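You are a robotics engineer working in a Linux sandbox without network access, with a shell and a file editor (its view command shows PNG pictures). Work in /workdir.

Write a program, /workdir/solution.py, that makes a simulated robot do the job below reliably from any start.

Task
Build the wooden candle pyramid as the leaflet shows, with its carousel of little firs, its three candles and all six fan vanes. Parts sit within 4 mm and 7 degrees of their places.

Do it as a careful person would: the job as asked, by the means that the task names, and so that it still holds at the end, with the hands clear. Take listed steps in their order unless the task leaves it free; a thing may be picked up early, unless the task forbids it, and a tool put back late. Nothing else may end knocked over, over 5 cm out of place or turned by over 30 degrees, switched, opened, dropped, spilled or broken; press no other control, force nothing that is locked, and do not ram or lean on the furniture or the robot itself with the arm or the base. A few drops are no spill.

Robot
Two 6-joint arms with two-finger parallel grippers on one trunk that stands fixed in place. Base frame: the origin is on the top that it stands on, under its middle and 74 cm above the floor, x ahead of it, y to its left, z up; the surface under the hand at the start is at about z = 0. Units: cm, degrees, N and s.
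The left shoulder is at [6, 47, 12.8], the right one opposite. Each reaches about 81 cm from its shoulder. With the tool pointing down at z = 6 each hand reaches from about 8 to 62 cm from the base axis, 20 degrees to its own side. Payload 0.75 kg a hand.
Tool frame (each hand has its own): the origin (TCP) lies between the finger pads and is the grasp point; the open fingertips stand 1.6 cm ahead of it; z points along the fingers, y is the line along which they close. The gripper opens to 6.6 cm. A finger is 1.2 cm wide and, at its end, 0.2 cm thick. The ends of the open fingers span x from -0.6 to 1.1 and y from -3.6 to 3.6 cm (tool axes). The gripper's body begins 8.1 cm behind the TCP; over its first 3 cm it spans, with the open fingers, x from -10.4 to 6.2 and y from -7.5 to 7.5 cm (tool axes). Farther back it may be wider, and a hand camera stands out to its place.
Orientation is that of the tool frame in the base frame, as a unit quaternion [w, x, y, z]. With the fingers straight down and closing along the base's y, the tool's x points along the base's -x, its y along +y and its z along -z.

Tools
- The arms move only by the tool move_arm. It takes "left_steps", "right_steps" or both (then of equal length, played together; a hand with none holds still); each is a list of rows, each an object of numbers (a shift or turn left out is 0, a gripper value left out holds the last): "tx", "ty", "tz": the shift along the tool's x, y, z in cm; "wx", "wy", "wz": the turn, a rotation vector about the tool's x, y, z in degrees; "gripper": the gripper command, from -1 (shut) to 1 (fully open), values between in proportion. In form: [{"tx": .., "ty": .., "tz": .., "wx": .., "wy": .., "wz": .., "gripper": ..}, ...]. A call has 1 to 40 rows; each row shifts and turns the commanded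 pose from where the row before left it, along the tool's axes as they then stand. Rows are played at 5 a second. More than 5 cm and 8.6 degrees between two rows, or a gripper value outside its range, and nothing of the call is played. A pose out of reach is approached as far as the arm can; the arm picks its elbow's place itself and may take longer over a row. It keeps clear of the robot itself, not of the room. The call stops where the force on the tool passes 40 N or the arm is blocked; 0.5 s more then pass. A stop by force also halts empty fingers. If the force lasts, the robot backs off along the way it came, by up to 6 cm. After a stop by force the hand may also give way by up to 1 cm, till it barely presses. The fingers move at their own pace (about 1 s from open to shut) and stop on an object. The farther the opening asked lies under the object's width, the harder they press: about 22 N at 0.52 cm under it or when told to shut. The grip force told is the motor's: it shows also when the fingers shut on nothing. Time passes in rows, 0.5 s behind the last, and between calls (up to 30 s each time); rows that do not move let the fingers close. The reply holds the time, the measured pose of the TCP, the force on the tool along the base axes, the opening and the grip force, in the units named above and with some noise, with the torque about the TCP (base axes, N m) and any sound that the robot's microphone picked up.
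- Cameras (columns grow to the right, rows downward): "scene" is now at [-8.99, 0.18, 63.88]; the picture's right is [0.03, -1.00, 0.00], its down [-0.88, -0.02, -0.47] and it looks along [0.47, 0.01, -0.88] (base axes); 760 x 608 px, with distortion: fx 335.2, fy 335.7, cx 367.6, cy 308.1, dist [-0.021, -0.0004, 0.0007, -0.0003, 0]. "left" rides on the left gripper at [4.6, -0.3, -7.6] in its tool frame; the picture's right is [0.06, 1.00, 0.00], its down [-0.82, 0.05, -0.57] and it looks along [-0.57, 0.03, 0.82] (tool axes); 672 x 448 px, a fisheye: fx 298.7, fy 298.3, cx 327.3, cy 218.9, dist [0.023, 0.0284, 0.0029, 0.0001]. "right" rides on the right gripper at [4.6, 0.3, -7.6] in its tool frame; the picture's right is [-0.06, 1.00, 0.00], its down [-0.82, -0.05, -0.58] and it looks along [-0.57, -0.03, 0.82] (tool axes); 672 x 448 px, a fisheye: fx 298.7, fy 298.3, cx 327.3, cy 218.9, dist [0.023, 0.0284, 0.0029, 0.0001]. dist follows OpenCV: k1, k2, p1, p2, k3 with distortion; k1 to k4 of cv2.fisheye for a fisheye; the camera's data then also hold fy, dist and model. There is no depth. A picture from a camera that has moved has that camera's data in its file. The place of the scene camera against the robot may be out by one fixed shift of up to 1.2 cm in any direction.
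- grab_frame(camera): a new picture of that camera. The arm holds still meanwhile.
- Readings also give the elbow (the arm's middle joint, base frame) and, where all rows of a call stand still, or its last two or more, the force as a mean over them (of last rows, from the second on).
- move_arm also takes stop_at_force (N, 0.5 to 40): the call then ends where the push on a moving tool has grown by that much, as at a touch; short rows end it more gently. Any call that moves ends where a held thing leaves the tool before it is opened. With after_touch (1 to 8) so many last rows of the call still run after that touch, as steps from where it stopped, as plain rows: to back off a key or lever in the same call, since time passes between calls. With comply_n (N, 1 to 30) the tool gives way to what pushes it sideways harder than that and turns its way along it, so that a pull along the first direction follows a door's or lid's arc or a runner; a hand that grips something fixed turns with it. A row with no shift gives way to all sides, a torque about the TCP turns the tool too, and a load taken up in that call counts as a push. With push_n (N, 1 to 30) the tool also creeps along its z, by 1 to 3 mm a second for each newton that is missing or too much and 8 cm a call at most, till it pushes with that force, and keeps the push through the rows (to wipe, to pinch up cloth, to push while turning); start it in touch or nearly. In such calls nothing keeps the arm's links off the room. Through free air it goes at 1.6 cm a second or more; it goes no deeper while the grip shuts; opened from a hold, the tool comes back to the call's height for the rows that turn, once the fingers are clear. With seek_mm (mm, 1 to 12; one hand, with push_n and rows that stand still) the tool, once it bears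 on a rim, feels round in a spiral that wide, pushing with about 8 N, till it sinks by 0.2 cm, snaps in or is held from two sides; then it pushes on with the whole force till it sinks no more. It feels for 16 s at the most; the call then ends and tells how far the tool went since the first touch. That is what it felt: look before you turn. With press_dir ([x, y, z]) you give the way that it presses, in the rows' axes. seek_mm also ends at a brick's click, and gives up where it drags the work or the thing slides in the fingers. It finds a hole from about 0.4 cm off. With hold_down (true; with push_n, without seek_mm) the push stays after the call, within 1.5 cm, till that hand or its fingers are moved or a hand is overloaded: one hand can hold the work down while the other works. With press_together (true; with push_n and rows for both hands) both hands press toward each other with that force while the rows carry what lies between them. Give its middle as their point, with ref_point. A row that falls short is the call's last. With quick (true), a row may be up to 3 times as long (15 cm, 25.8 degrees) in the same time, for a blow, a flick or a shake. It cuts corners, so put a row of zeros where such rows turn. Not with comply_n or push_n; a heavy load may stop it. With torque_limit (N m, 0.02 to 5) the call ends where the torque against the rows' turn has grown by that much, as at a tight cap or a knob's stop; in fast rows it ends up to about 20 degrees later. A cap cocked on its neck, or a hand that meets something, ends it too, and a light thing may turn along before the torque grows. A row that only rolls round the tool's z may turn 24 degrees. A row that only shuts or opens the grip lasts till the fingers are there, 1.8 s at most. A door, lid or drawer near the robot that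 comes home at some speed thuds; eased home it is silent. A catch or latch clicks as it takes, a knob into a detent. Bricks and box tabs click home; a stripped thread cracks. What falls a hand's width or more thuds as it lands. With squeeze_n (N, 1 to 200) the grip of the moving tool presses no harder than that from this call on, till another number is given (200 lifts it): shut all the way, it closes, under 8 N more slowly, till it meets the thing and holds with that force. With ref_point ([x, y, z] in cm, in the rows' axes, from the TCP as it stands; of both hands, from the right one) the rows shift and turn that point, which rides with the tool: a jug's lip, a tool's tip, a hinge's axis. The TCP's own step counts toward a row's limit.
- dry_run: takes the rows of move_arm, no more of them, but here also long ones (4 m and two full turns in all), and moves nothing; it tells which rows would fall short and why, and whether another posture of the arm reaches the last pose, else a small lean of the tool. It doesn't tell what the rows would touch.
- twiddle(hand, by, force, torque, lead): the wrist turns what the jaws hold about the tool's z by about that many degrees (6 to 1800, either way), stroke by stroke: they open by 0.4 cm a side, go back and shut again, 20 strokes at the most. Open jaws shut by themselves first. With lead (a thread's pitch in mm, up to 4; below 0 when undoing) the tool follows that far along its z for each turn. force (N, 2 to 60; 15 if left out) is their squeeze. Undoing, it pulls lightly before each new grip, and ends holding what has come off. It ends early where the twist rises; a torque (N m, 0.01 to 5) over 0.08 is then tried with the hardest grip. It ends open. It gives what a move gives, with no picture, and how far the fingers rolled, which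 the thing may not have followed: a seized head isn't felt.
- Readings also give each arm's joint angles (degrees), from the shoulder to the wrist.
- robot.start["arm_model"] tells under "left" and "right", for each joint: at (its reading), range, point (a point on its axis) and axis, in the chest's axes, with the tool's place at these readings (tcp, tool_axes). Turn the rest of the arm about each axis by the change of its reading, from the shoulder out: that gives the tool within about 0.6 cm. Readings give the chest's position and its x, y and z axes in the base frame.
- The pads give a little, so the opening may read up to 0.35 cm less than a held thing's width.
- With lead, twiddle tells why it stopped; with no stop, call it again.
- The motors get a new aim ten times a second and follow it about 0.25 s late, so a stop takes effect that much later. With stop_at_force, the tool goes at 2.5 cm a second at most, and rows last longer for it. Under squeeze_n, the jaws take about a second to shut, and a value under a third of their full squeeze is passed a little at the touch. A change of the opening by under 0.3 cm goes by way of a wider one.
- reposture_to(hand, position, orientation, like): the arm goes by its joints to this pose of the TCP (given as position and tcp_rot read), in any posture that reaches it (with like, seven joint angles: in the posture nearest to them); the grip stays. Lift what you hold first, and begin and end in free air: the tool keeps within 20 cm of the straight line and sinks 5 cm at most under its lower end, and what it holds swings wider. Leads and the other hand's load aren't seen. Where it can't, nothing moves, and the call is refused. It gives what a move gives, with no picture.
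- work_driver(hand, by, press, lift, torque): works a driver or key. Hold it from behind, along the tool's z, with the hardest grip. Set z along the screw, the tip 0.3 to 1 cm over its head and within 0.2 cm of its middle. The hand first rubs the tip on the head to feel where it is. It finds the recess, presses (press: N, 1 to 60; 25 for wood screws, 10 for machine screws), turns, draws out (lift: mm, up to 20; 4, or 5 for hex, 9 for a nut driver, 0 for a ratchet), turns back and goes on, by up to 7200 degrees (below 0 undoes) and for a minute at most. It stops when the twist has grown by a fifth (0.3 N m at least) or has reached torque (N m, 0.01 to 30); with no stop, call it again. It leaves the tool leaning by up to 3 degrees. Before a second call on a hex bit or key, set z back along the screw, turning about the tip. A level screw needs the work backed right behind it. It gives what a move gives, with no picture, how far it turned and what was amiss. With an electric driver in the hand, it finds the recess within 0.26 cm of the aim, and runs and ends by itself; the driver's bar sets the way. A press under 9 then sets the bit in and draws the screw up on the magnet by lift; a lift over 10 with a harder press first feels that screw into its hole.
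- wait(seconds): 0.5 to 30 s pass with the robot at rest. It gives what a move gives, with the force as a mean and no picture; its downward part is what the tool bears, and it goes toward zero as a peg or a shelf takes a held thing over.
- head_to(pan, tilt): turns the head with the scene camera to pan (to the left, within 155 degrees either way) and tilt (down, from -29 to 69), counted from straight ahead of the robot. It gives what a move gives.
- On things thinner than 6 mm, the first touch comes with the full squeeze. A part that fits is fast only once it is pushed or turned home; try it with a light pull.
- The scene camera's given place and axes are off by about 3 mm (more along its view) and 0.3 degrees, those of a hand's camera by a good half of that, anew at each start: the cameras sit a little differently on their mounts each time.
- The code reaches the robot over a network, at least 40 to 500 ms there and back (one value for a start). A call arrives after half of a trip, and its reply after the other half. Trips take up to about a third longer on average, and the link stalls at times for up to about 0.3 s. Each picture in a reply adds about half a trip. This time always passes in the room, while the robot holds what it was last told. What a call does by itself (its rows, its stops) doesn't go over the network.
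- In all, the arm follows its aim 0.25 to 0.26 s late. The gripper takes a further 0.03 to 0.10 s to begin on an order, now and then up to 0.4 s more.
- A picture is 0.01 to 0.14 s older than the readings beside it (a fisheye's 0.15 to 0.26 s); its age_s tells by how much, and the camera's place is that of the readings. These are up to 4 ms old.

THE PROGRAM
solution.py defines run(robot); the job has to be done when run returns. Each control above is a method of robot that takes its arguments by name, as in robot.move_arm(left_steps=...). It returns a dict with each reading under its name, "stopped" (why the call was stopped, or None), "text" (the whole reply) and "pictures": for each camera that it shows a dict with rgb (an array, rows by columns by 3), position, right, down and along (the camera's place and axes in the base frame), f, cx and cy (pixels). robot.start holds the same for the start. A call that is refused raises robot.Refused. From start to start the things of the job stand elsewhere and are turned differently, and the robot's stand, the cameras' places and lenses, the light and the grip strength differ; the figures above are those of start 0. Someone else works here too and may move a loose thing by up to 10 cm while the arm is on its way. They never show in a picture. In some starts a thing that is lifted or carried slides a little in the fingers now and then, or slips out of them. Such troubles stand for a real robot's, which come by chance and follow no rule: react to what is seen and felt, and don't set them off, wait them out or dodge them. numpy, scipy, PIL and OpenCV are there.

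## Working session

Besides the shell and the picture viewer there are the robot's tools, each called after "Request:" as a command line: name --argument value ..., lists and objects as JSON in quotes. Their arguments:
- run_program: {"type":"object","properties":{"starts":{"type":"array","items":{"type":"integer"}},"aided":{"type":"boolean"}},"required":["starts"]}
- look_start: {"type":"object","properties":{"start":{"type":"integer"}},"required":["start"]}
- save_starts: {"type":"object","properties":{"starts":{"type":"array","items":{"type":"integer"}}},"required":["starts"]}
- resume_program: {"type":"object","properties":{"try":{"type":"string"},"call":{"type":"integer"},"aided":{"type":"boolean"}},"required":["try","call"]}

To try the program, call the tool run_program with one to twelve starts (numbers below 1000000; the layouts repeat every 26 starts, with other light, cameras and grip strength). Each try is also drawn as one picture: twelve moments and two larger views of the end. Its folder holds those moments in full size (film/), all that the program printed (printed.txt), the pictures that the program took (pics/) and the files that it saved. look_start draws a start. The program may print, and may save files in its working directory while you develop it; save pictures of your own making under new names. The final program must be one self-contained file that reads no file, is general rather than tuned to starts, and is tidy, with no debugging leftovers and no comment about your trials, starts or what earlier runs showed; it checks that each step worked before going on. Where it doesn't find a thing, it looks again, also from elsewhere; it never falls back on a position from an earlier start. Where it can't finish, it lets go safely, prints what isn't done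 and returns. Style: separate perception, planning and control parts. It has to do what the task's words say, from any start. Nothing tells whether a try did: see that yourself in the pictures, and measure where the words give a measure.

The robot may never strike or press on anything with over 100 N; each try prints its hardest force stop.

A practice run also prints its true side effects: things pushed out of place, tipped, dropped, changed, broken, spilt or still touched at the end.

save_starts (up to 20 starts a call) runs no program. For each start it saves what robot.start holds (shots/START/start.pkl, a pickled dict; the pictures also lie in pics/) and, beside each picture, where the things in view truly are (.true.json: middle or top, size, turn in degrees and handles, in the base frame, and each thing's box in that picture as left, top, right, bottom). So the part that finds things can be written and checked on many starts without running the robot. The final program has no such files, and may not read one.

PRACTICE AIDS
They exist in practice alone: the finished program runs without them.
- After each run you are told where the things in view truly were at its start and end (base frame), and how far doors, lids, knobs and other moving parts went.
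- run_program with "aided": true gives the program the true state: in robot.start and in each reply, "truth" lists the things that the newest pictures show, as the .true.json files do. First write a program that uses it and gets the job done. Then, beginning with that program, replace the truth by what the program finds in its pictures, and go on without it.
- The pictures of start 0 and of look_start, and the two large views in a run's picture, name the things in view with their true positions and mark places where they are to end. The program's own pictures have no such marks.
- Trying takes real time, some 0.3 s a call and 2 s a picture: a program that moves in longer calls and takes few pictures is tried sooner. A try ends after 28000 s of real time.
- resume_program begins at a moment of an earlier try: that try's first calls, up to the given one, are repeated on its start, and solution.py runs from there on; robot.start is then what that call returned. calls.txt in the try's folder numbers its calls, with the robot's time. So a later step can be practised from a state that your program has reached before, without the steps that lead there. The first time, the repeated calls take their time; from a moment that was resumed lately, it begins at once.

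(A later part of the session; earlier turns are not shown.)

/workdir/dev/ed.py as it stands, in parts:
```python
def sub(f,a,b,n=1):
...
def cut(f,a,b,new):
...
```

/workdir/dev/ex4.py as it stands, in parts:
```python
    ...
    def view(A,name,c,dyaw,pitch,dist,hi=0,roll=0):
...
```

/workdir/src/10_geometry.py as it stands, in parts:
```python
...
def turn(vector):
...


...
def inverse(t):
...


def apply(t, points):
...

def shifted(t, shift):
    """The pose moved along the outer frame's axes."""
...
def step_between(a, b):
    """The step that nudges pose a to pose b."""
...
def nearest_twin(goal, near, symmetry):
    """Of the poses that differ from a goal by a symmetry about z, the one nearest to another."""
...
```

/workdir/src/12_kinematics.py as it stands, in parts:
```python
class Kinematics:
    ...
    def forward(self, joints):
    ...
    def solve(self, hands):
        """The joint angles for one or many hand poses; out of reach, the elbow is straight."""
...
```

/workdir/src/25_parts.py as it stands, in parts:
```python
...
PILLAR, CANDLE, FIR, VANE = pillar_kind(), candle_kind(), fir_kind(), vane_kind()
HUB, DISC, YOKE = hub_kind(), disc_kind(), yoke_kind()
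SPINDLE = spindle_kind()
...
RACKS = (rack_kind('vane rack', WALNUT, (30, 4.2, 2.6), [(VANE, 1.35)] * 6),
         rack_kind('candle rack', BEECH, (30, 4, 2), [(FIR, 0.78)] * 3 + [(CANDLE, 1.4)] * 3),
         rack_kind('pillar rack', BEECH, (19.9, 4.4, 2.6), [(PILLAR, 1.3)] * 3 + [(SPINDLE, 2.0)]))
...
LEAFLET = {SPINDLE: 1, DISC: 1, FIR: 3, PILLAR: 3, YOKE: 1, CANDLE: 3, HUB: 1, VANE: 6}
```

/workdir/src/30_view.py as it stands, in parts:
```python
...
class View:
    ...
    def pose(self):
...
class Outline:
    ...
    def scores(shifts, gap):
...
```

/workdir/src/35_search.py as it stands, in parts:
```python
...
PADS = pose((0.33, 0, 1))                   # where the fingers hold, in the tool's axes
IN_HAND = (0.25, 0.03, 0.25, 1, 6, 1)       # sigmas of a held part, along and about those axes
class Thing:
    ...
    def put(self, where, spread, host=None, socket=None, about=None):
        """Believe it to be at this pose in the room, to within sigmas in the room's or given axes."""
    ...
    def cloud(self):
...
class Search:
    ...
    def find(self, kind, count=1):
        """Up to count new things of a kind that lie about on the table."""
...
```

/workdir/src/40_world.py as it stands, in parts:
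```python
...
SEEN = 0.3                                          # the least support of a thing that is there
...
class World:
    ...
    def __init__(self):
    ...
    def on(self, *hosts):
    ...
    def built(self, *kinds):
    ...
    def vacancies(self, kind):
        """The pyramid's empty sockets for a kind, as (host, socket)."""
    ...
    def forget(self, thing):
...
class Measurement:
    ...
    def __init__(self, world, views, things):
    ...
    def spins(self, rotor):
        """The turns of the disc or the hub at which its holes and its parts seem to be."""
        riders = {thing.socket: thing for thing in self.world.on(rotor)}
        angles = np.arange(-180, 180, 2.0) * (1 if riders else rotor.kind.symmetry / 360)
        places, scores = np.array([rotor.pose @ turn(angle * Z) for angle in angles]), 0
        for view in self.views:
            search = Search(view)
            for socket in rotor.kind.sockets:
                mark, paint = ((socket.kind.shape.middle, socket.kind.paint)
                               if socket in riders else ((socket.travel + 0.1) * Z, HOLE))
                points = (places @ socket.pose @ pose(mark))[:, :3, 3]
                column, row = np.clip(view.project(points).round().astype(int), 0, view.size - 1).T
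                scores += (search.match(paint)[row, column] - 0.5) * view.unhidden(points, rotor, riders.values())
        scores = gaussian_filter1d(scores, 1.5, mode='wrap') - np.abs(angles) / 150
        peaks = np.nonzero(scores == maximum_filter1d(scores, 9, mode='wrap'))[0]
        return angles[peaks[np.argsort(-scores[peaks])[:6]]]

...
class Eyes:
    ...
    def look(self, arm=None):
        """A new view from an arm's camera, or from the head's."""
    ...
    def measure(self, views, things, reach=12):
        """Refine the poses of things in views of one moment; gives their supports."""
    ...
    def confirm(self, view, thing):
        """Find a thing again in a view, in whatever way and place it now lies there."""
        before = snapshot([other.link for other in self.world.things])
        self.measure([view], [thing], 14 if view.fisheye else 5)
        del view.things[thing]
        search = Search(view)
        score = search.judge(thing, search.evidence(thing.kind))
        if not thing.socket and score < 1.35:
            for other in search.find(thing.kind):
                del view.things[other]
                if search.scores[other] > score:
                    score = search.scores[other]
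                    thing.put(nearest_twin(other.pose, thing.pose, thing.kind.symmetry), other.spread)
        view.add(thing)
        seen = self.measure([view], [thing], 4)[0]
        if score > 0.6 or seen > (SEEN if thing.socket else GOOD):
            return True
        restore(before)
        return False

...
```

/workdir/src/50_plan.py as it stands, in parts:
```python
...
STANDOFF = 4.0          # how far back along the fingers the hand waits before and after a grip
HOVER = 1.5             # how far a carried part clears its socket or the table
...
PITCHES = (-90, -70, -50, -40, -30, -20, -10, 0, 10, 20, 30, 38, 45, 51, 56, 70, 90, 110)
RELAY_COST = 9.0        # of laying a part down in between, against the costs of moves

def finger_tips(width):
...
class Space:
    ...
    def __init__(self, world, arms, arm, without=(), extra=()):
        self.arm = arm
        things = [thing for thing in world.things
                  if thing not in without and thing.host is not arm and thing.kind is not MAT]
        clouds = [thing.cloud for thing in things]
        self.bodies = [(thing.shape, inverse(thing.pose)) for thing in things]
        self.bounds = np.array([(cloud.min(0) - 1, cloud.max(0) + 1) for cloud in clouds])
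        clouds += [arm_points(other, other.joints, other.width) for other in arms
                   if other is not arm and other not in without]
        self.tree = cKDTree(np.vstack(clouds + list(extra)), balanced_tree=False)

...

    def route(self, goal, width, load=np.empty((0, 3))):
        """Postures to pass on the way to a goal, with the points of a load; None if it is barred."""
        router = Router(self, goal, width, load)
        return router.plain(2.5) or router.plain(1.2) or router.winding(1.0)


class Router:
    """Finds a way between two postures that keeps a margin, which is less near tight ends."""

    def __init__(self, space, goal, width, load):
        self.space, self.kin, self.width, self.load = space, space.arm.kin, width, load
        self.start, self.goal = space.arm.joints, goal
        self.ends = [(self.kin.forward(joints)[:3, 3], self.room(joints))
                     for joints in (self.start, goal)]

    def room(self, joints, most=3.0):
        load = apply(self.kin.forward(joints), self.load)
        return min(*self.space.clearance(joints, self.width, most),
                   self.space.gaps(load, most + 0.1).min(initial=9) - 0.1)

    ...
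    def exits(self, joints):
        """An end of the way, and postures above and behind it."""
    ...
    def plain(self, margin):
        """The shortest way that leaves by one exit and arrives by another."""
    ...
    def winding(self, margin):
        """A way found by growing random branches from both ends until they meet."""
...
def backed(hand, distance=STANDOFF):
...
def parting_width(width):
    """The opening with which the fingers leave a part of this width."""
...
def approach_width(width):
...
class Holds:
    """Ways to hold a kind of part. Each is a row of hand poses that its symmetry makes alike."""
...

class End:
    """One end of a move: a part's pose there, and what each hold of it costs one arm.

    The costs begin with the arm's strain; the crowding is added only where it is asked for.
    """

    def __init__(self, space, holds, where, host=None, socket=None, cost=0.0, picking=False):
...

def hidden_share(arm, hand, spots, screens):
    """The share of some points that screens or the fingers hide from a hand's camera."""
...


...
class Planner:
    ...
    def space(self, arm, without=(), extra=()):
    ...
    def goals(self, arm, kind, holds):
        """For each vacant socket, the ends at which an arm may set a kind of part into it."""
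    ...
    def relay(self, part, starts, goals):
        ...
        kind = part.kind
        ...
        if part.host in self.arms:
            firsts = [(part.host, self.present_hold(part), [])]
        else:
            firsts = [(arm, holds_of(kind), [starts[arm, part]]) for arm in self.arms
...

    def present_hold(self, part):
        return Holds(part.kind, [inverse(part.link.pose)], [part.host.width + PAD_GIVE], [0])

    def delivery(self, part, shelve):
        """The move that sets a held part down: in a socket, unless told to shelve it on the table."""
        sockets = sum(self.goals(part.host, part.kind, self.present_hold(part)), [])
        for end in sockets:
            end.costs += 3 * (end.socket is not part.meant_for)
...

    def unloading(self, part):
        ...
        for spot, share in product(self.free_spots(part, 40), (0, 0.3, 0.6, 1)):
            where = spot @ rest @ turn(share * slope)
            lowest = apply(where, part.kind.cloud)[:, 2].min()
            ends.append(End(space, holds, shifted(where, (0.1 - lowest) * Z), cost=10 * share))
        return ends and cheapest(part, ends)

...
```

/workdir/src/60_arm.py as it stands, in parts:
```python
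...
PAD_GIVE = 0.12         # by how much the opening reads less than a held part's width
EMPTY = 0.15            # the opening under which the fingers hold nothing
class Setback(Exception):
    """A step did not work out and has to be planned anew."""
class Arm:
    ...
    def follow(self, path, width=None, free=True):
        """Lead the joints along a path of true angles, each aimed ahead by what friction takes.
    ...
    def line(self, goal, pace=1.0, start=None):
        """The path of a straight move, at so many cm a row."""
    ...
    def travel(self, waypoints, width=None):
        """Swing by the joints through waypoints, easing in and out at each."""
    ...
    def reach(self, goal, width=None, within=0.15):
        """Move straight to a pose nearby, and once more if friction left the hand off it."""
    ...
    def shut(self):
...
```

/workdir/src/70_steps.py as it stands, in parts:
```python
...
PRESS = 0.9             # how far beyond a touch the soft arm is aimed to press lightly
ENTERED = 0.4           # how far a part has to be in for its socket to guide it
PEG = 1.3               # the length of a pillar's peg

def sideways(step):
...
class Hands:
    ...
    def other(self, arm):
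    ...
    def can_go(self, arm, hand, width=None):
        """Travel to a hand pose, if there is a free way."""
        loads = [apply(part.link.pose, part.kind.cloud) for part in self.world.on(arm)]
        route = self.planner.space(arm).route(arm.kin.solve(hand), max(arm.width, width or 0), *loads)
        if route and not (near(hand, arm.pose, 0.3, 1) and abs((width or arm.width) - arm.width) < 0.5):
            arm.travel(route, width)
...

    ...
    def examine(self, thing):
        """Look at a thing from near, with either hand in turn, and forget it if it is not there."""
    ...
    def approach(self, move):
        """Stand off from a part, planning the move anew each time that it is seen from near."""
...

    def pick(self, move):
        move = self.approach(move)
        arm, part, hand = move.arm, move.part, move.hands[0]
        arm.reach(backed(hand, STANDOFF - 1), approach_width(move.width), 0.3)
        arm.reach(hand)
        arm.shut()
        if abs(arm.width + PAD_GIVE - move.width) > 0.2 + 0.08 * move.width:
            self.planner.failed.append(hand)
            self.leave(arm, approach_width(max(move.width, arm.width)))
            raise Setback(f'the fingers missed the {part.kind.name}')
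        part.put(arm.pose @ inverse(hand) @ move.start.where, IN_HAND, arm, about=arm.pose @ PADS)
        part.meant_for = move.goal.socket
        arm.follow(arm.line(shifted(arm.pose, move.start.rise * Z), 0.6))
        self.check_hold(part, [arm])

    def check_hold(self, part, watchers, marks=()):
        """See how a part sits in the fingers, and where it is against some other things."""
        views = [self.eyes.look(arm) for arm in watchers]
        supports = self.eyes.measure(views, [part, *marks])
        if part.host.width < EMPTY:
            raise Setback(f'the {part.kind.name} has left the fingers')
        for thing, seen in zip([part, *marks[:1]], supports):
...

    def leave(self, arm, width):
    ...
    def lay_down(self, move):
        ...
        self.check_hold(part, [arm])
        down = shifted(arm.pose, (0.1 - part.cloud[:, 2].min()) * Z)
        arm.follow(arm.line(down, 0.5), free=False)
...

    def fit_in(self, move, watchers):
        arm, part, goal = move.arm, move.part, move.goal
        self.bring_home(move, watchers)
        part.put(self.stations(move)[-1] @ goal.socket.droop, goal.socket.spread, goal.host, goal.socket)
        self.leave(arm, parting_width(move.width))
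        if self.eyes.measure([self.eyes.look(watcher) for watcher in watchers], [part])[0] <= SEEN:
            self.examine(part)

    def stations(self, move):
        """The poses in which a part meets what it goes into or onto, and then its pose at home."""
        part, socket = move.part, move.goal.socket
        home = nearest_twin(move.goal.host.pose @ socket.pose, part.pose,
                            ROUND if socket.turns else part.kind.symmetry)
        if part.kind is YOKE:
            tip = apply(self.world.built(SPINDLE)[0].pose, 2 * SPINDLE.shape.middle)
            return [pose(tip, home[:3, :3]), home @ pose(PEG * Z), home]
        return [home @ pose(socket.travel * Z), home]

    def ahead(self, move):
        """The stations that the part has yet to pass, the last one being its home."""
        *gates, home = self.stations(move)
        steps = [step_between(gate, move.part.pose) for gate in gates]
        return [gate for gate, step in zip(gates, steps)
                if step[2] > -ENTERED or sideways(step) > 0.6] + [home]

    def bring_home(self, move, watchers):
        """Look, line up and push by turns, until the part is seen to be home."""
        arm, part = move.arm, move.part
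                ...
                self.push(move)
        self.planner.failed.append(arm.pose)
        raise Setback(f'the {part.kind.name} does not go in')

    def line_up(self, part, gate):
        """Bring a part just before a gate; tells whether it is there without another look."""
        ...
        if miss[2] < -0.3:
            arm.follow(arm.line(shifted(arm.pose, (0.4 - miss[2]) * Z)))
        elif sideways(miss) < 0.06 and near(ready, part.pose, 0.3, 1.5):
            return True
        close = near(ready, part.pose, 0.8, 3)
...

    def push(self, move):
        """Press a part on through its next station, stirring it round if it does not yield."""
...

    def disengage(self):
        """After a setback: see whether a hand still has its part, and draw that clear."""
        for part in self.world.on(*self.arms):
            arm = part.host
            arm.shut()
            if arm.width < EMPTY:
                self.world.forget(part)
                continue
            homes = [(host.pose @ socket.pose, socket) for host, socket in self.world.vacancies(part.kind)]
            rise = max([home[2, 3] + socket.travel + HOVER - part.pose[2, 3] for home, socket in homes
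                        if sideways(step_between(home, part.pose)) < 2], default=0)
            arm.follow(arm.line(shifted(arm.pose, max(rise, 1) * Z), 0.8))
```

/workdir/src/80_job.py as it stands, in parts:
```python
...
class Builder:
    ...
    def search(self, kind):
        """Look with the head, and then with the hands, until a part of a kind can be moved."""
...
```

```bash
cd /workdir; cat src/35_search.py; cat dev/build.sh dev/tail.py dev/x_cap.py dev/ed.py
```

```text
# ======================================================================================
# Perception 4: the things on the table, and finding them in a picture
# ======================================================================================

ZONE = np.array([(-6, -37), (73, 55)])      # the part of the table that is searched
ON_TABLE = (0.5, 0.5, 0.03, 0.6, 0.6, 10)   # sigmas of a pose, along and about the room's axes
PROPPED = (0.5, 0.5, 0.4, 12, 12, 12)
FLAT = (0.3, 0.3, 0.01, 0.02, 0.02, 2)
PADS = pose((0.33, 0, 1))                   # where the fingers hold, in the tool's axes
IN_HAND = (0.25, 0.03, 0.25, 1, 6, 1)       # sigmas of a held part, along and about those axes


class Thing:
    """A thing and what is believed of its pose, relative to what bears or holds it."""

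    halo = 0.05
    meant_for = None        # the socket that it was picked up for

    def __init__(self, kind, where, spread=ON_TABLE, host=None, socket=None):
        self.kind = kind
        self.put(where, spread, host, socket)

    def put(self, where, spread, host=None, socket=None, about=None):
        """Believe it to be at this pose in the room, to within sigmas in the room's or given axes."""
        self.host, self.socket, self.spread = host, socket, spread
        if about is None:
            about = pose(apply(where, min(socket.travel, 2) / 2 * Z if socket else 0 * Z))
        self.link = Link(inverse(host.pose) @ where if host else where,
                         covariance(spread, about, where))

    @property
    def shape(self):
        return self.kind.shape

    @property
    def chain(self):
        return (self.host.chain if self.host else []) + [self.link]

    @property
    def pose(self):
        return chain_pose(self.chain)

    @property
    def middle(self):
        return apply(self.pose, self.shape.middle)

    @property
    def cloud(self):
        return apply(self.pose, self.kind.cloud)

    @property
    def sample(self):
        """Some sixty points of the cloud."""
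        return self.cloud[::len(self.kind.cloud) // 60 + 1]


def in_zone(points):
    return ((points[:, :2] > ZONE[0]) & (points[:, :2] < ZONE[1])).all(1)


def seated(host, socket):
    """A new part that sits home in a socket."""
    return Thing(socket.kind, host.pose @ socket.pose @ socket.droop, socket.spread, host, socket)


def patches(view, shape, place):
    """The outlines of a shape's solids and holes in a view: (height, paint, polygon)."""
    facing = (view.pose[:3, 3] - apply(place, shape.middle)) @ place[:3, 2] > 0
    groups = list(zip(shape.corners, shape.paints)) + [(rim, HOLE) for rim in shape.holes if facing]
    points = apply(place, np.vstack([corners for corners, _ in groups]))
    pixels = np.clip(view.project(points), -2000, 3000).astype(np.float32)
    ahead = apply(inverse(view.pose), points)[:, 2] > 0.5
    ends = np.cumsum([len(corners) for corners, _ in groups])
    spans = [slice(end - len(corners), end) for (corners, _), end in zip(groups, ends)]
    return [(points[span, 2].max() + 0.05 * (paint == HOLE), paint, cv2.convexHull(pixels[span])[:, 0])
            for (_, paint), span in zip(groups, spans) if ahead[span].all()]


def painted(all_patches, size, origin=(0, 0)):
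    """An image of the patches' paints, with 255 where there is none."""
    image = np.full((size[1], size[0]), 255, np.uint8)
    for _, paint, polygon in sorted(all_patches, key=lambda patch: patch[0]):
        cv2.fillConvexPoly(image, np.round((polygon - origin) * 16).astype(np.int32), paint, 8, 4)
    return image


def grown(mask, pixels):
    disc = cv2.getStructuringElement(cv2.MORPH_ELLIPSE, (2 * pixels + 1,) * 2)
    return cv2.dilate(mask.astype(np.uint8), disc) > 0


def clash(a, b):
    """Whether two things would have to share their space."""
    return (b.shape.distances(apply(inverse(b.pose), a.cloud[::5])) < -0.1).mean() > 0.12 or (
        a.kind is b.kind and np.linalg.norm(a.middle - b.middle) < 1.5)


class Search:
    """Finds things in a view, by the colours that its known things do not account for."""

    def __init__(self, view):
        self.view = view
        self.matches, self.drawn, self.scores = {}, {}, {}

    def match(self, paint):
        """From 0 to 1 for each pixel: how much it looks like this material."""
        if paint not in self.matches:
            if paint == HOLE:
                grey = self.view.smooth.mean(2)
                around = cv2.morphologyEx(grey, cv2.MORPH_CLOSE,
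                                          np.ones((25, 25) if self.view.fisheye else (7, 7)))
                match = np.clip(6 * (around - grey) / (around + 20) - 0.3, 0, 1)
            else:
                match = paint_match(self.view.smooth / self.view.white, paint)
            if paint == BEECH:
                match *= np.interp((self.view.smooth / self.view.white).mean(2), (0.42, 0.55), (0.48, 1))
            self.matches[paint] = match.astype(np.float32)
        return self.matches[paint]

    def evidence(self, kind):
        """For each of a kind's materials, an image from -1 (not it) to 1 (it, unaccounted for)."""
        view = self.view
        for thing, (shape, chain) in view.things.items():
            if thing not in self.drawn:
                self.drawn[thing] = patches(view, shape, chain_pose(chain))
        known = painted([patch for thing in view.things for patch in self.drawn[thing]
                         if patch[1] != FELT], view.size)
        accounted = (known == CLUTTER) | (known == BLACK) | (self.match(BLACK) - self.match(FELT) > 0.3)
        for paint in {NAVY, GREEN} - {kind.paint}:
            accounted |= grown(self.match(paint) - self.match(FELT) > 0.4, 1)
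        for paint in set(np.unique(known)) - {255, CLUTTER, BLACK}:
            accounted |= grown(known == paint, 2 + 2 * view.fisheye) & (self.match(paint) > 0.3)
        return {paint: np.where(accounted, np.float32(-0.1), 2 * self.match(paint) - 1)
                for paint in kind.shape.paints} | {HOLE: (2 * self.match(HOLE) - 1) * (known == 255)}

    def seeds(self, kind, maps):
        """The patches of the picture that may be such a thing: (middle, half size)."""
        mask = (maps[kind.paint] > 0).astype(np.uint8)
        if kind is DISC:
            mask = grown((maps[HOLE] > 0) & (cv2.blur(mask * 1.0, (25, 25)) > 0.75), 5)
        else:
            mask = cv2.morphologyEx(mask, cv2.MORPH_OPEN, np.ones((2, 2)))
        _, _, stats, middles = cv2.connectedComponentsWithStats(mask.astype(np.uint8))
        spots = self.view.on_level(middles, 1)
        areas = stats[:, 4] * (np.linalg.norm(spots - self.view.pose[:3, 3], axis=1)
                               / self.view.focal[0]) ** 2
        full = np.prod(np.sort(np.ptp(kind.cloud, axis=0))[1:])
        wanted = in_zone(spots) & (areas > 0.05 * full * (kind is not DISC)) & (areas < 12 * full)
        wanted[0] = False
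        return [(middles[i], stats[i, 2:4] / 2) for i in np.argsort(-areas) if wanted[i]][:30]

    def slide(self, kind, where, maps, reach):
        """Shift a pose over the table, by up to reach px, to where the colours suit it best."""
        own = patches(self.view, kind.shape, where)
        corners = np.vstack([polygon for _, _, polygon in own])
        rim = int(np.clip(0.05 * np.ptp(corners, axis=0).max(), 2, 8))
        origin = np.floor(corners.min(0)).astype(int) - rim - 1
        size = np.ceil(corners.max(0)).astype(int) + rim + 2 - origin
        if size.max() > 700:
            return -1.0, where
        sketch = painted(own, size, origin)
        body = sketch != 255
        ring = grown(body, rim + 1) & ~grown(body, 1)
        reach = np.broadcast_to(reach, 2).astype(int)
        crop = np.float32([[1, 0, reach[0] - origin[0]], [0, 1, reach[1] - origin[1]]])
        scores = 0
        for paint in set(np.unique(sketch)) - {255}:
            weights = (sketch == paint) / body.sum()
            if paint == HOLE:
                weights *= (0.5 if kind is DISC else 0.15) / weights.sum()
            if paint == kind.paint:
                weights = 0.7 * weights - 0.3 * ring / ring.sum()
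            region = cv2.warpAffine(maps[paint], crop, (size + 2 * reach).tolist(),
                                    flags=cv2.INTER_NEAREST)
            scores = scores + cv2.matchTemplate(region, weights.astype(np.float32), cv2.TM_CCORR)
        _, score, _, best = cv2.minMaxLoc(scores)
        middle = apply(where, kind.shape.middle)
        target = self.view.on_level(self.view.project(middle) + best - reach, middle[2])[0]
        return score, shifted(where, target - middle)

    def guesses(self, kind, maps, seed, rests):
        """The best few poses for a thing at a seed, as (score, pose, its sigmas)."""
        middle, half = seed
        best = []
        for rest, spread in rests:
            tried = []
            span = kind.symmetry if rest[2, 2] > 0.999 else 360
            for yaw in np.arange(0, max(span, 1), 10 if kind in LEAFLET else 6):
                where = turn(yaw * Z) @ rest
                centre = apply(where, kind.shape.middle)
                where = shifted(where, self.view.on_level(middle, centre[2])[0] - centre)
                tried.append(self.slide(kind, where, maps, np.minimum(half, 60) + 3))
            best += [(*self.slide(kind, where, maps, 4), spread)
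                     for _, where in sorted(tried, key=lambda guess: -guess[0])[:2]]
        return [guess for guess in best if guess[0] > max(0.1, max(g[0] for g in best) - 0.2)]

    def judge(self, thing, maps):
        """Fit a supposed thing to the edges, and score how well edges and colours suit it."""
        self.view.add(thing)
        fit([(self.view, thing)], [thing.link], (5, 3, 2))
        edges = Outline(self.view, thing).support()
        del self.view.things[thing]
        colours = self.slide(thing.kind, thing.pose, maps, 0)[0]
        unusual = not thing.socket and angle_between(thing.pose[2, :3], thing.kind.rests[0][2, :3]) > 20
        self.scores[thing] = (min(edges + colours, 0.3 + 3 * colours, 0.2 + 3 * edges)
                              - 0.12 * unusual - 0.12 * (thing.spread is PROPPED))
        return self.scores[thing]

    def accept(self, thing, least):
        """Add a supposed thing to the view if it has room and the picture bears it out."""
        others = [t for t in self.view.things if isinstance(t, Thing) and t is not thing.host]
        if (self.judge(thing, self.evidence(thing.kind)) > least
                and not any(clash(thing, other) for other in others)):
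            self.view.add(thing)
        return thing in self.view.things

    def find(self, kind, count=1):
        """Up to count new things of a kind that lie about on the table."""
        rests = [(rest, ON_TABLE if kind in LEAFLET else FLAT) for rest in kind.rests]
        if kind is FIR:
            rests += [(lying(0.75, 63), PROPPED)]
        maps = self.evidence(kind)
        hopefuls = [Thing(kind, where, spread) for seed in self.seeds(kind, maps) * (count > 0)
                    for _, where, spread in self.guesses(kind, maps, seed, rests)]
        found, least = [], 0.35 if kind in RACKS else 0.7
        for thing in sorted(hopefuls, key=lambda thing: -self.judge(thing, maps)):
            if len(found) < count and self.scores[thing] > least and self.accept(thing, least):
                found.append(thing)
        return found + (self.find(kind, count - len(found)) if 0 < len(found) < count else [])

    def find_racked(self, kind):
        """A rack with the parts that stand in it, the rack turned the way that suits best."""
        groups = [[]]
        for rack in self.find(kind):
            del self.view.things[rack]
            for yaw in (0, 180):
                group = [Thing(kind, rack.pose @ turn(yaw * Z), FLAT)]
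                self.accept(group[0], -9)
                group += [part for part in (seated(group[0], socket) for socket in kind.sockets)
                          if self.accept(part, 0.7 if part.kind in (FIR, VANE) else -0.5)]
                groups.append(group)
                for thing in group:
                    self.view.things.pop(thing, None)
        best = max(groups, key=lambda group: sum(max(self.scores[t] - 0.4, 0) for t in group))
        for thing in best:
            self.view.add(thing)
        return best

    def find_mat(self):
        """The mat and what stands round it."""
        grid = np.stack(np.meshgrid(*map(np.arange, *ZONE), [0], indexing='ij'), -1)[:, :, 0]
        pixels = self.view.project(grid.reshape(-1, 3)).reshape(*grid.shape[:2], 2)
        colours = self.view.colours(pixels) / self.view.white
        cover = cv2.blur(paint_match(colours, FELT) - paint_match(colours, WHITE), (73, 35),
                         borderType=cv2.BORDER_CONSTANT)
        if cover.max() < 0.2:
            return []
        mat = Thing(MAT, pose(grid.reshape(-1, 3)[cover.argmax()]), (1, 1, *FLAT[2:]))
        self.view.add(mat)
        fit([(self.view, mat)], [mat.link], (8, 5, 3))
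        surroundings = Thing(SURROUNDINGS, mat.pose, FLAT, mat)
        self.view.add(surroundings)
        return [mat, surroundings]
#!/bin/bash
# usage: build.sh final | dev [checkpoint] [extra.py]
cd /workdir
python3 - "$@" <<'P'
import sys,glob
a=sys.argv[1:]+['']*3
s='\n\n\n'.join(open(f).read().strip('\n') for f in sorted(glob.glob('src/*.py')))+'\n'
if a[0]!='final':
    s+='\nRESUME = %r\n'%(a[1] and '/workdir/'+a[1])+(open(a[2]).read() if a[2] else '')+open('dev/tail.py').read()
compile(s,'s','exec'); open('solution.py','w').write(s); print(len(s.split('\n')),'lines')
P


# ---------------------------------------------------------------- development wrapper
import pickle as _pk, time as _tm, os as _os, traceback as _tb, io as _io
np.set_printoptions(precision=2, suppress=True, linewidth=200)
_LOG = open('log.txt', 'w'); _S = dict(n=0, t=0, k=0, truth=None, B=None, moves=[])
def note(*a): print('[%d %.0fs]' % (_S['n'], _S['t']), *a, file=_LOG, flush=True)
class Proxy:
    def __init__(s, r): s._r = r; s.start = r.start; s.Refused = r.Refused
    def __getattr__(s, name):
        f = getattr(s._r, name)
        def g(**kw):
            _S['n'] += 1
            o = f(**kw); _S['t'] = o.get('t', _S['t'])
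            if o.get('truth'): _S['truth'] = o['truth']
            if name == 'move_arm':
                side = 'left' if 'left_steps' in kw else 'right'; rows = kw[side + '_steps']
                opt = {k: v for k, v in kw.items() if 'steps' not in k and k != 'press_dir'}
                _S['last'] = '%s n%d %s g%s F%s w%.2f gf%s %s' % (side[0], len(rows), opt or '', [round(r['gripper'], 2) for r in rows if 'gripper' in r], o[side + '_wrist_force'], o[side + '_gripper_width'], o[side + '_grasp_force'], o['stopped'] or '')
                extra = [l for l in o['text'].split('\n') if not l.startswith(('left_', 'right_', 'chest', 'head', 't:'))]
                if extra: _S['last'] += ' | ' + ' '.join(extra)[:400]
            return o
        return g
def _wrap(cls, name, after=None, before=None):
    f = getattr(cls, name, None)
    if f is None: return
    def g(*a, **k):
        b = before(*a, **k) if before else None
        t0 = _tm.process_time(); r = f(*a, **k); _S['cpu'] = _tm.process_time() - t0
        if after: after(r, b, *a, **k)
        return r
    setattr(cls, name, g)
def _nm(t): return t.kind.name if isinstance(t, Thing) else t.side
def _desc(t): return '%s@%s tilt%.1f yaw%.0f' % (t.kind.name, t.pose[:3, 3], angle_between(t.pose[:3, 2], Z), heading(t.pose[:3, 0]))
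_KINDS = {k.name: k for k in (*LEAFLET, *RACKS, BASE, MAT, SURROUNDINGS, TRUNK)}
class _P(_pk.Pickler):
    def persistent_id(s, o):
        if isinstance(o, Kind): return ('k', o.name)
        if isinstance(o, Socket): return [('s', k.name, k.sockets.index(o)) for k in _KINDS.values() if o in k.sockets][0]
        if isinstance(o, Proxy): return ('r',)
        if isinstance(o, type) and globals().get(o.__name__) is o and not o.__module__.startswith('scipy'): return ('c', o.__name__)
        if isinstance(o, Shape):
            for k in _KINDS.values():
                if k.shape is o: return ('h', k.name)
            return ('w', round(2 * abs(o.corners[0][0, 1]), 2))
        if isinstance(o, np.ndarray) and o.ndim == 3 and o.shape[0] > 400:
            return ('i', cv2.imencode('.png', o)[1].tobytes()) if o.dtype == np.uint8 else ('n',)
class _U(_pk.Unpickler):
    def persistent_load(s, p):
        return {'k': lambda: _KINDS[p[1]], 's': lambda: _KINDS[p[1]].sockets[p[2]], 'r': lambda: _S.get('robot'), 'c': lambda: globals()[p[1]], 'h': lambda: _KINDS[p[1]].shape,
                'w': lambda: hand_shape(p[1]), 'n': lambda: None, 'i': lambda: cv2.imdecode(np.frombuffer(p[1], np.uint8), 1)}[p[0]]()
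def _dump(name, o):
    _os.makedirs('dbg', exist_ok=True)
    with open('dbg/' + name + '.pkl', 'wb') as f: _P(f).dump(o)
def _truth(t):
    T = _S['truth']; T = (T['things'] if isinstance(T, dict) else T) or []
    c = [x for x in T if x['name'].split()[-1] == t.kind.name]
    if not c: return ''
    x = min(c, key=lambda x: np.linalg.norm(x['centre'] - t.middle))
    return 'TRUE %s tilt%s yaw%s z%s est%s' % (x['centre'], x['tilt'], x['yaw'], x['foot_top_z'], t.middle)
def _send(r, b, s, aims, width=None, **k):
    _S['moves'].append(dict(n=_S['n'], side=s.side, aim=s.kin.solve(aims[-1]), read=s.kin.solve(s.read), aims=np.array([s.kin.solve(a) for a in aims])))
    note('   mv', _S['last'], 'at', s.pose[:3, 3])
def _mv(m): return m and '%s %s w%.2f cost %.2f %s q %s' % (_desc(m.part), m.arm.side, m.width, m.cost, 'to %s' % m.goal.where[:3, 3] + ('' if m.goal.socket else ' RELAY'), [m.arm.kin.solve(h).round() for h in m.hands])
def _hooks():
    _wrap(Arm, 'send', _send)
    _wrap(Setback, '__init__', lambda r, b, s, *a: note('SETBACK', *a, '|', _S.get('last')))
    _wrap(Arm, 'follow', lambda r, b, s, path, *a, **k: note('      miss', s.kin.forward(path[-1])[:3, 3] - s.pose[:3, 3], 'dq', path[-1] - s.joints))
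    _wrap(Arm, 'settle', lambda r, b, s, *a, **k: note('  settled', r))
    _wrap(Arm, 'stir', lambda r, b, s, *a, **k: note('  stirred', s.pose[:3, 3] - b), lambda s, *a: s.pose[:3, 3])
    _wrap(Eyes, 'discover', lambda r, b, s, v: len(b) < len(s.world.things) and note('discover', [_desc(t) for t in s.world.things if t not in b], 'cpu%.1f' % _S['cpu']), lambda s, v: list(s.world.things))
    _wrap(Eyes, 'review', lambda r, b, *a: note(' review', r and 'GONE', [_desc(t) for t in r], 'cpu%.1f' % _S['cpu']), lambda s, v, *a: _dump('%04d_review' % _S['n'], (s, v)))
    _wrap(World, 'forget', lambda r, b, s, t: note('FORGET', _desc(t)))
    _wrap(Eyes, 'register', lambda r, b, s, a, v, f: note('register', a.side, r, 'support %.2f' % support([(v, t) for t in s.landmarks()]), 'cpu%.1f' % _S['cpu']))
    _wrap(Eyes, 'calibrate', lambda r, b, s, vs: (note('calibrate', [a.kin.bias for a in s.arms], 'trim', step_between(np.eye(4), vs[-1].trim.pose), _truth(s.world.of(BASE)[0]), 'cpu%.1f' % _S['cpu']), _dump('calib', (s, vs))))
    _wrap(Eyes, 'measure', lambda r, b, s, vs, ts, *a: note('  measure', ['%s %.2f' % (_desc(t), x) for t, x in zip(ts, r)], 'trims', [step_between(np.eye(4), v.trim.pose) for v in vs], _truth(ts[0]), 'cpu%.1f' % _S['cpu']), lambda s, vs, ts, *a: a or _dump('%04d_measure' % _S['n'], (s, vs, ts, a)))
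    _wrap(Eyes, 'confirm', lambda r, b, s, v, t: note('  confirm', r, _desc(t), 'moved %.2f' % np.linalg.norm(t.middle - b), 'cpu%.1f' % _S['cpu']), lambda s, v, t: (_dump('%04d_confirm' % _S['n'], (s, v, t)), t.middle)[1])
    _wrap(Planner, 'next_move', lambda r, b, s, *a: note(' plan', _mv(r), 'cpu%.1f' % _S['cpu']))
    _wrap(Planner, 'delivery', lambda r, b, s, *a: note(' delivery', _mv(r), 'cpu%.1f' % _S['cpu']))
    _wrap(Space, 'route', lambda r, b, s, *a: (r is None or _S['cpu'] > 2) and note('  ROUTE', s.arm.side, r and len(r), 'cpu%.1f' % _S['cpu']))
    _wrap(Space, 'route', lambda r, b, s, *a: r is None and _dump('%04d_route' % _S['n'], (s, a)))
    _wrap(Hands, 'watch', lambda r, b, s, m: note(' watch', len(r), s.other(m.arm).pose[:3, 3]))
    _wrap(Hands, 'check_hold', lambda r, b, s, p, *a: note('  hold w%.2f' % p.host.width, 'moved in hand', step_between(nearest_twin(b, p.link.pose, p.kind.symmetry), p.link.pose)), lambda s, p, *a: p.link.pose)
    _wrap(Hands, 'ahead', lambda r, b, s, m: note('  rel', len(r), step_between(r[0], m.part.pose)))
    _wrap(Hands, 'push', lambda r, b, s, m: note('  pushed', step_between(s.stations(m)[-1], m.part.pose), _S['last'][:40]))
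    _wrap(Hands, 'fit_in', lambda r, b, s, m, w: note(' FITTED', m.part.kind.name, step_between(s.stations(m)[-1], m.part.pose), _truth(m.part)))
    _wrap(Builder, 'advance', None, lambda s, k: (note('=====', s.world.to_do()[0].name, len(s.world.built(s.world.to_do()[0])) + 1, k), _dump('ck%04d' % _S['n'], s)))
_run = run
def run(robot):
    _S['n'] = 0; _S.get('hooked') or _hooks(); _S['hooked'] = 1; robot = _S['robot'] = Proxy(robot)
    try:
        if RESUME:
            _S['n'] = int(RESUME[-8:-4]); B = _U(open(RESUME, 'rb')).load(); B.build()
        else: _run(robot)
    except Exception:
        note(_tb.format_exc()); print(_tb.format_exc()[-600:])
    _pk.dump(_S['moves'], open('moves.pkl', 'wb')); print('calls', _S['n'], 't', _S['t'])
_adv = Builder.advance
def _advance(s, k):
    if _S['t'] > 1700: raise RuntimeError('time cap')
    _adv(s, k)
Builder.advance = _advance
PATIENCE = 5
def sub(f,a,b,n=1):
    f='/workdir/src/'+f if '/' not in f else f
    s=open(f).read(); assert s.count(a)>=1,(f,a); assert n==0 or s.count(a)==1,('many',f,a); open(f,'w').write(s.replace(a,b))
def cut(f,a,b,new):
    f='/workdir/src/'+f if '/' not in f else f
    s=open(f).read(); i=s.index(a); j=s.index(b,i) if b else len(s); open(f,'w').write(s[:i]+new+s[j:])
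```

```bash
cd /workdir/dev; cat > /tmp/e.py <<'P'
from ed import *
# world
sub('40_world.py',"angles = np.arange(-180, 180, 2.0) * (1 if riders else rotor.kind.symmetry / 360)","angles = np.arange(0, rotor.kind.symmetry, 1.5) - rotor.kind.symmetry / 2")
sub('40_world.py',"return angles[peaks[np.argsort(-scores[peaks])[:6]]]","return angles[peaks[np.argsort(-scores[peaks])[:4]]]")
sub('40_world.py',"""            for other in search.find(thing.kind):
                del view.things[other]
                if search.scores[other] > score:
                    score = search.scores[other]
                    thing.put(nearest_twin(other.pose, thing.pose, thing.kind.symmetry), other.spread)
""","""            for other in search.find(thing.kind):
                del view.things[other]
                if search.scores[other] > score + 0.3 * (thing.kind not in LEAFLET):
                    score = search.scores[other]
                    alike = 180 if thing.kind in RACKS else thing.kind.symmetry
                    thing.put(nearest_twin(other.pose, thing.pose, alike), other.spread)
""")
# plan
sub('50_plan.py',"RELAY_COST = 9.0 ","ENTERED = 0.4           # how far a part has to be in for its socket to guide it\nRELAY_COST = 9.0 ")
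sub('70_steps.py',"ENTERED = 0.4           # how far a part has to be in for its socket to guide it\n","HOME = 0.2              # how far above its seat a part still counts as home\n")
sub('50_plan.py','''    def route(self, goal, width, load=np.empty((0, 3))):
        """Postures to pass on the way to a goal, with the points of a load; None if it is barred."""
        router = Router(self, goal, width, load)
        return router.plain(2.5) or router.plain(1.2) or router.winding(1.0)
''','''    def route(self, goal, width):
        """Postures to pass on the way to a goal; None if it is barred."""
        router = Router(self, goal, width)
        return router.plain(2.5) or router.plain(1.2) or router.winding(1.0)

    def escape(self):
        """If the arm touches something, the posture at the end of the roomiest short way out."""
        start = self.arm.joints
        router = Router(self, start, self.arm.width)
        if router.room(start) > 0.1:
            return []
        return [max(router.exits(start)[1:12],
                    key=lambda end: sum(map(router.room, np.linspace(start, end, 10))))]
''')
sub('50_plan.py',"""        self.arm = arm
        things =""","""        self.arm = arm
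        self.load = np.vstack([PADS[:3, 3]] + [apply(part.link.pose, part.kind.cloud)
                                               for part in world.on(arm)])[1:]
        things =""")
sub('50_plan.py',"""    def __init__(self, space, goal, width, load):
        self.space, self.kin, self.width, self.load = space, space.arm.kin, width, load
""","""    def __init__(self, space, goal, width):
        self.space, self.kin, self.width = space, space.arm.kin, width
""")
sub('50_plan.py',"apply(self.kin.forward(joints), self.load)","apply(self.kin.forward(joints), self.space.load)")
sub('50_plan.py',"""        self.load = np.vstack([PADS[:3, 3]] + [apply(part.link.pose, part.kind.cloud)
                                               for part in world.on(arm)])[1:]
""","""        self.load = np.reshape([apply(part.link.pose, part.kind.cloud) for part in world.on(arm)], (-1, 3))
""")
sub('50_plan.py','''def hidden_share(''','''def just_over_table(part, where):
    """A held part's pose, moved up or down until it or a fingertip barely clears the table."""
    tips = apply(inverse(part.link.pose), finger_tips(parting_width(part.host.width)))
    return shifted(where, (0.1 - apply(where, np.vstack([part.kind.cloud, tips]))[:, 2].min()) * Z)


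def hidden_share(''')
sub('50_plan.py',"""            firsts = [(part.host, self.present_hold(part), [])]
""","""            firsts = [(part.host, present_hold(part), [])]
            releases = [(just_over_table(part, where), cost) for where, cost in releases]
""")
cut('50_plan.py',"    def present_hold(self, part):","    def delivery(","")
sub('50_plan.py','''class End:''','''def present_hold(part, leeway=0.0):
    """The hold in which a part is now; within some leeway, it may be let go short of its seat."""
    lifts = np.arange(0, leeway + 0.01, 0.2)
    return Holds(part.kind, [pose(lift * Z) @ inverse(part.link.pose) for lift in lifts],
                 [part.host.width + PAD_GIVE] * len(lifts), 5 * lifts)


class End:''')
sub('50_plan.py',"""        sockets = sum(self.goals(part.host, part.kind, self.present_hold(part)), [])
""","""        leeway = min([0.6] + [socket.travel - ENTERED for _, socket in self.world.vacancies(part.kind)])
        sockets = sum(self.goals(part.host, part.kind, present_hold(part, leeway)), [])
""")
sub('50_plan.py',"self.present_hold(part)\n        rest, ends","present_hold(part)\n        rest, ends")
sub('50_plan.py',"""            where = spot @ rest @ turn(share * slope)
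            lowest = apply(where, part.kind.cloud)[:, 2].min()
            ends.append(End(space, holds, shifted(where, (0.1 - lowest) * Z), cost=10 * share))
""","""            where = just_over_table(part, spot @ rest @ turn(share * slope))
            ends.append(End(space, holds, where, cost=10 * share))
""")
# steps
sub('70_steps.py',"""        loads = [apply(part.link.pose, part.kind.cloud) for part in self.world.on(arm)]
        route = self.planner.space(arm).route(arm.kin.solve(hand), max(arm.width, width or 0), *loads)
""","""        route = self.planner.space(arm).route(arm.kin.solve(hand), max(arm.width, width or 0))
""")
cut('70_steps.py',"    def pick(self, move):","    def check_hold(",'''    def pick(self, move):
        move = self.approach(move)
        arm, part = move.arm, move.part
        self.grasp(move, move.hands[0], move.start.where)
        part.meant_for = move.goal.socket
        arm.follow(arm.line(shifted(arm.pose, move.start.rise * Z), 0.6))
        self.check_hold(part, [arm])

    def grasp(self, move, hand, where):
        """Advance to a hand pose and shut on the move's part, which should then be in this pose."""
        arm, part = move.arm, move.part
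        arm.reach(backed(hand, STANDOFF - 1), approach_width(move.width), 0.3)
        arm.reach(hand)
        arm.shut()
        if abs(arm.width + PAD_GIVE - move.width) > 0.2 + 0.08 * move.width:
            self.planner.failed.append(hand)
            self.leave(arm, approach_width(max(move.width, arm.width)))
            raise Setback(f'the fingers missed the {part.kind.name}')
        part.put(arm.pose @ inverse(hand) @ where, IN_HAND, arm, about=arm.pose @ PADS)

''')
sub('70_steps.py',"down = shifted(arm.pose, (0.1 - part.cloud[:, 2].min()) * Z)","down = just_over_table(part, part.pose) @ inverse(part.link.pose)")
cut('70_steps.py',"    def fit_in(self, move, watchers):","    def stations(",'''    def fit_in(self, move, watchers):
        """Bring a part home and let it go; if the fingers kept it short, take it higher up for the rest."""
        for regrips in (2, 1, 0):
            self.bring_home(move, watchers)
            hand = move.arm.pose
            self.release(move, watchers)
            if self.height(move) < HOME or not regrips:
                break
            self.grasp(move, shifted(hand, min(self.height(move) + 0.1, 0.5) * Z), move.part.pose)

    def release(self, move, watchers):
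        """Let a part go in its socket, and see how it sits there."""
        part, socket, short = move.part, move.goal.socket, self.height(move)
        short *= short > HOME
        part.put(self.stations(move)[-1] @ pose(short / 2 * Z) @ socket.droop,
                 socket.spread + short * np.eye(6)[2], move.goal.host, socket)
        self.leave(move.arm, parting_width(move.width))
        if self.eyes.measure([self.eyes.look(watcher) for watcher in watchers], [part])[0] <= SEEN:
            self.examine(part)

    def height(self, move):
        """How far a move's part is above its seat."""
        return step_between(self.stations(move)[-1], move.part.pose)[2]

''')
cut('70_steps.py','''        """Look, line up and push by turns''',"        self.planner.failed.append(arm.pose)",'''        """Look, line up and push by turns, until the part is home, or nearly so and goes no further."""
        arm, part, before = move.arm, move.part, np.inf
        marks = [move.goal.host] + (self.world.built(SPINDLE, PILLAR) if part.kind is YOKE else [])
        for _ in range(10):
            self.check_hold(part, watchers, marks)
            (station, *further), height = self.ahead(move), self.height(move)
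            if not further and (height < HOME or before - 0.1 < height < 1):
                return
            if not further or self.line_up(part, station):
                self.push(move)
            before = height
''')
sub('70_steps.py',"""            arm.follow(arm.line(shifted(arm.pose, (0.4 - miss[2]) * Z)))
        elif sideways(miss)""","""            arm.follow(arm.line(shifted(arm.pose, (0.4 - miss[2]) * Z)))
            return False
        if sideways(miss)""")
cut('70_steps.py',"    def disengage(self):",None,'''    def disengage(self):
        """After a setback: see whether a hand still has its part, and draw part and hands clear."""
        for part in self.world.on(*self.arms):
            arm = part.host
            arm.shut()
            if arm.width < EMPTY:
                self.world.forget(part)
                self.leave(arm, approach_width(1))
                continue
            gates = [host.pose @ socket.pose @ pose(socket.travel * Z)
                     for host, socket in self.world.vacancies(part.kind)]
            rise = max([1] + [gate[2, 3] + HOVER - part.pose[2, 3] for gate in gates
                              if sideways(step_between(gate, part.pose)) < 6])
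            arm.follow(arm.line(shifted(arm.pose, rise * Z), 0.8))
        for arm in self.arms:
            if way := self.planner.space(arm).escape():
                arm.travel(way)
''')
P
PYTHONPATH=. python3 /tmp/e.py; cat mock.py | head -150
```

```text
# flat-shaded stand-in for the robot, to test the program's logic offline
import os,sys
from load import *
import load
KINDS={k.name:k for k in (*LEAFLET,*RACKS,BASE,MAT,SURROUNDINGS)}
COL=np.zeros((256,3)); COL[:]=(205,198,180)
for p,c in {HOLE:(25,20,15),WALNUT:(85,58,38),BRASS:(150,118,50),BEECH:(200,160,105),GREEN:(32,52,28),NAVY:(36,36,58),RED:(130,32,28),WHITE:(232,222,198),BLACK:(30,29,27),FELT:(78,82,94),CLUTTER:(120,120,110)}.items(): COL[p]=c
class Fake:
    Refused=type('Refused',(Exception,),{})
    def __init__(s,n,events=None):
        s.start=pickle.load(open(f'/workdir/shots/{n}/start.pkl','rb')); s.rd={k:v for k,v in s.start.items() if k not in('pictures','arm_model')}
        s.arms={k:Arm(s,k,s.rd) for k in('left','right')}; w=s.w=World(); s.rng=np.random.default_rng(n); s.pics=0; s.events=events
        for nm,p,h,k in pickle.load(open(f'/workdir/dev/layouts/layout{n}.pkl','rb')): w.things.append(Thing(KINDS[nm],p))
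        t=json.load(open(glob.glob(f'/workdir/shots/{n}/pics/*scene*.true.json')[0])); t=t['things'] if isinstance(t,dict) else t
        if not w.of(HUB): w.things.append(Thing(HUB,pose([*t[4]['centre'][:2],0])))
        for k in (FIR,VANE,CANDLE,PILLAR,YOKE,DISC):
            while w.missing(k)>0:
                x=Thing(k,np.eye(4)); x.put(Planner([],w).free_spots(x)[-1]@k.rests[0],ON_TABLE); w.things.append(x)
        s.head=camera_pose(s.start['pictures']['scene'])
    def reply(s,dt): s.rd['t']+=dt; return dict(s.rd,stopped=None,text='')
    def head_to(s,pan,tilt):
        s.head=pose(s.head[:3,3],rot(pan*Z)@rot(tilt*Y)@np.array([[0,0,1],[-1,0,0],[0,-1,0.]])); return s.reply(1)
    def move_arm(s,**k):
        side='left' if 'left_steps' in k else 'right'; a=s.arms[side]; rows=k[side+'_steps']; assert 0<len(rows)<=40
        for r in rows:
            st=np.array([r.get(n,0) for n in('tx','ty','tz','wx','wy','wz')]); assert np.linalg.norm(st[:3])<=5 and np.linalg.norm(st[3:])<=8.6
            p=nudged(a.read,st); s.rd[side+'_position']=p[:3,3]; s.rd[side+'_tcp_rot']=np.roll(Rotation.from_matrix(p[:3,:3]).as_quat(),1)
            if 'gripper' in r:
                wd=(r['gripper']+1)*3.3
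                if wd==0:
                    for t in s.w.of(*LEAFLET):
                        d,g=min(((np.linalg.norm(apply(p,g.pad)-apply(t.pose,g.frame[:3,3]))+(t.kind is VANE)*(1-abs((t.pose@g.frame)[:3,1]@p[:3,1])),g) for g in t.kind.grips),key=lambda x:x[0])
                        if d<.8:
                            wd=g.width-.1; q=t.pose
                            if t.kind is VANE:
                                y=(q@g.frame)[:3,1]; q=pivot(apply(q,g.frame[:3,3]),rotvec(swing(y,p[:3,1]*np.sign(y@p[:3,1]))))@q
                            t.put(q,ON_TABLE,a)
                else:
                    for t in s.w.on(a): s.drop(t)
                s.rd[side+'_gripper_width']=wd
        if s.events: s.events(s,a,rows)
        return s.reply(.2*len(rows)+.7)
    def drop(s,t):
        q=t.pose
        for h,so in s.w.vacancies(t.kind):
            home=nearest_twin(h.pose@so.pose,q,ROUND if so.turns else t.kind.symmetry)
            if near(home,q,1.2,10): return t.put(home,ON_TABLE,h,so)
        rest=min(t.kind.rests,key=lambda r:angle_between(r[2,:3],q[2,:3]) if t.kind is VANE else abs(r[2,2]-q[2,2]))
        if t.kind is VANE and angle_between(rest[2,:3],q[2,:3])>22 and q[2,2]<0: rest=t.kind.rests[0]
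        ax=0 if t.kind is VANE or rest[2,2]>.99 else 2
        n=turn((heading(q[:3,ax])-heading(rest[:3,ax]))*Z)@rest; t.put(shifted(n,(t.middle-apply(n,t.shape.middle))*(1,1,0)),ON_TABLE)
    def grab_frame(s,camera): s.pics+=1; return s.reply(.2)
def oracle(r,n):
    def twin(t): return min(r.w.of(t.kind),key=lambda x:np.linalg.norm(x.middle-t.middle))
    def look(s,arm=None): s.robot.grab_frame(camera='x'); v=type('V',(),{})(); v.trim=Link(np.eye(4)); return v
    def discover(s,v):
        w=s.world
        if not w.of(BASE):
            for nm,p,h,k in pickle.load(open(f'/workdir/dev/layouts/layout{n}.pkl','rb')):
                host=w.of(KINDS[h])[0] if h else None
                w.things.append(Thing(KINDS[nm],p,ON_TABLE,host,host.kind.sockets[k] if k is not None else None))
        for t in r.w.things:
            if w.missing(t.kind)>0 and all(np.linalg.norm(x.middle-t.middle)>1 for x in w.of(t.kind)): w.things.append(Thing(t.kind,t.pose))
    def measure(s,vs,ts,*a):
        out=[]
        for t in ts:
            x=twin(t); ok=np.linalg.norm(x.middle-t.middle)<(3 if a else 2); out.append(.7*ok)
            if ok: t.link.pose=inverse(chain_pose(t.chain[:-1]))@nudged(nearest_twin(x.pose,t.pose,t.kind.symmetry),r.rng.normal(size=6)*(.01,.01,.01,.1,.1,.1))
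        return out
    Eyes.look=look; Eyes.discover=discover; Eyes.review=lambda s,v,*a:s.discover(v) or []; Eyes.measure=measure; Eyes.confirm=lambda s,v,t:s.measure([v],[t],1)[0]>0
    Eyes.register=lambda *a:True; Eyes.calibrate=lambda *a:0; load.support=lambda x:1
def one(n,events=None):
    d=f'/workdir/runs/mock_{n}'; os.system('rm -rf '+d); os.makedirs(d); os.chdir(d)
    load.RESUME=''; exec(open('/workdir/dev/tail.py').read(),load.__dict__)
    if os.environ.get('EXTRA'): exec(open('/workdir/'+os.environ['EXTRA']).read(),load.__dict__)
    if not os.environ.get('DUMP'): load._dump=lambda n,o,f=load._dump:'route' in n and f(n,o)
    load.PATIENCE=4; Arm.lag=lambda s,j:np.full(6,1e-3)
    r=Fake(n,events); oracle(r,n); t0=time.time(); import io,contextlib; o=io.StringIO()
    with contextlib.redirect_stdout(o): load.run(r)
    print(n,'true todo',[k.name for k in r.w.to_do()],'pics',r.pics,'cpu %d'%(time.time()-t0),o.getvalue().replace('\n','; ').replace('Setback: the','')[:400],flush=True)
if __name__=='__main__':
    from multiprocessing import Pool
    Pool(2,maxtasksperchild=1).map(one,list(map(int,sys.argv[1:])) or range(26),1)
```

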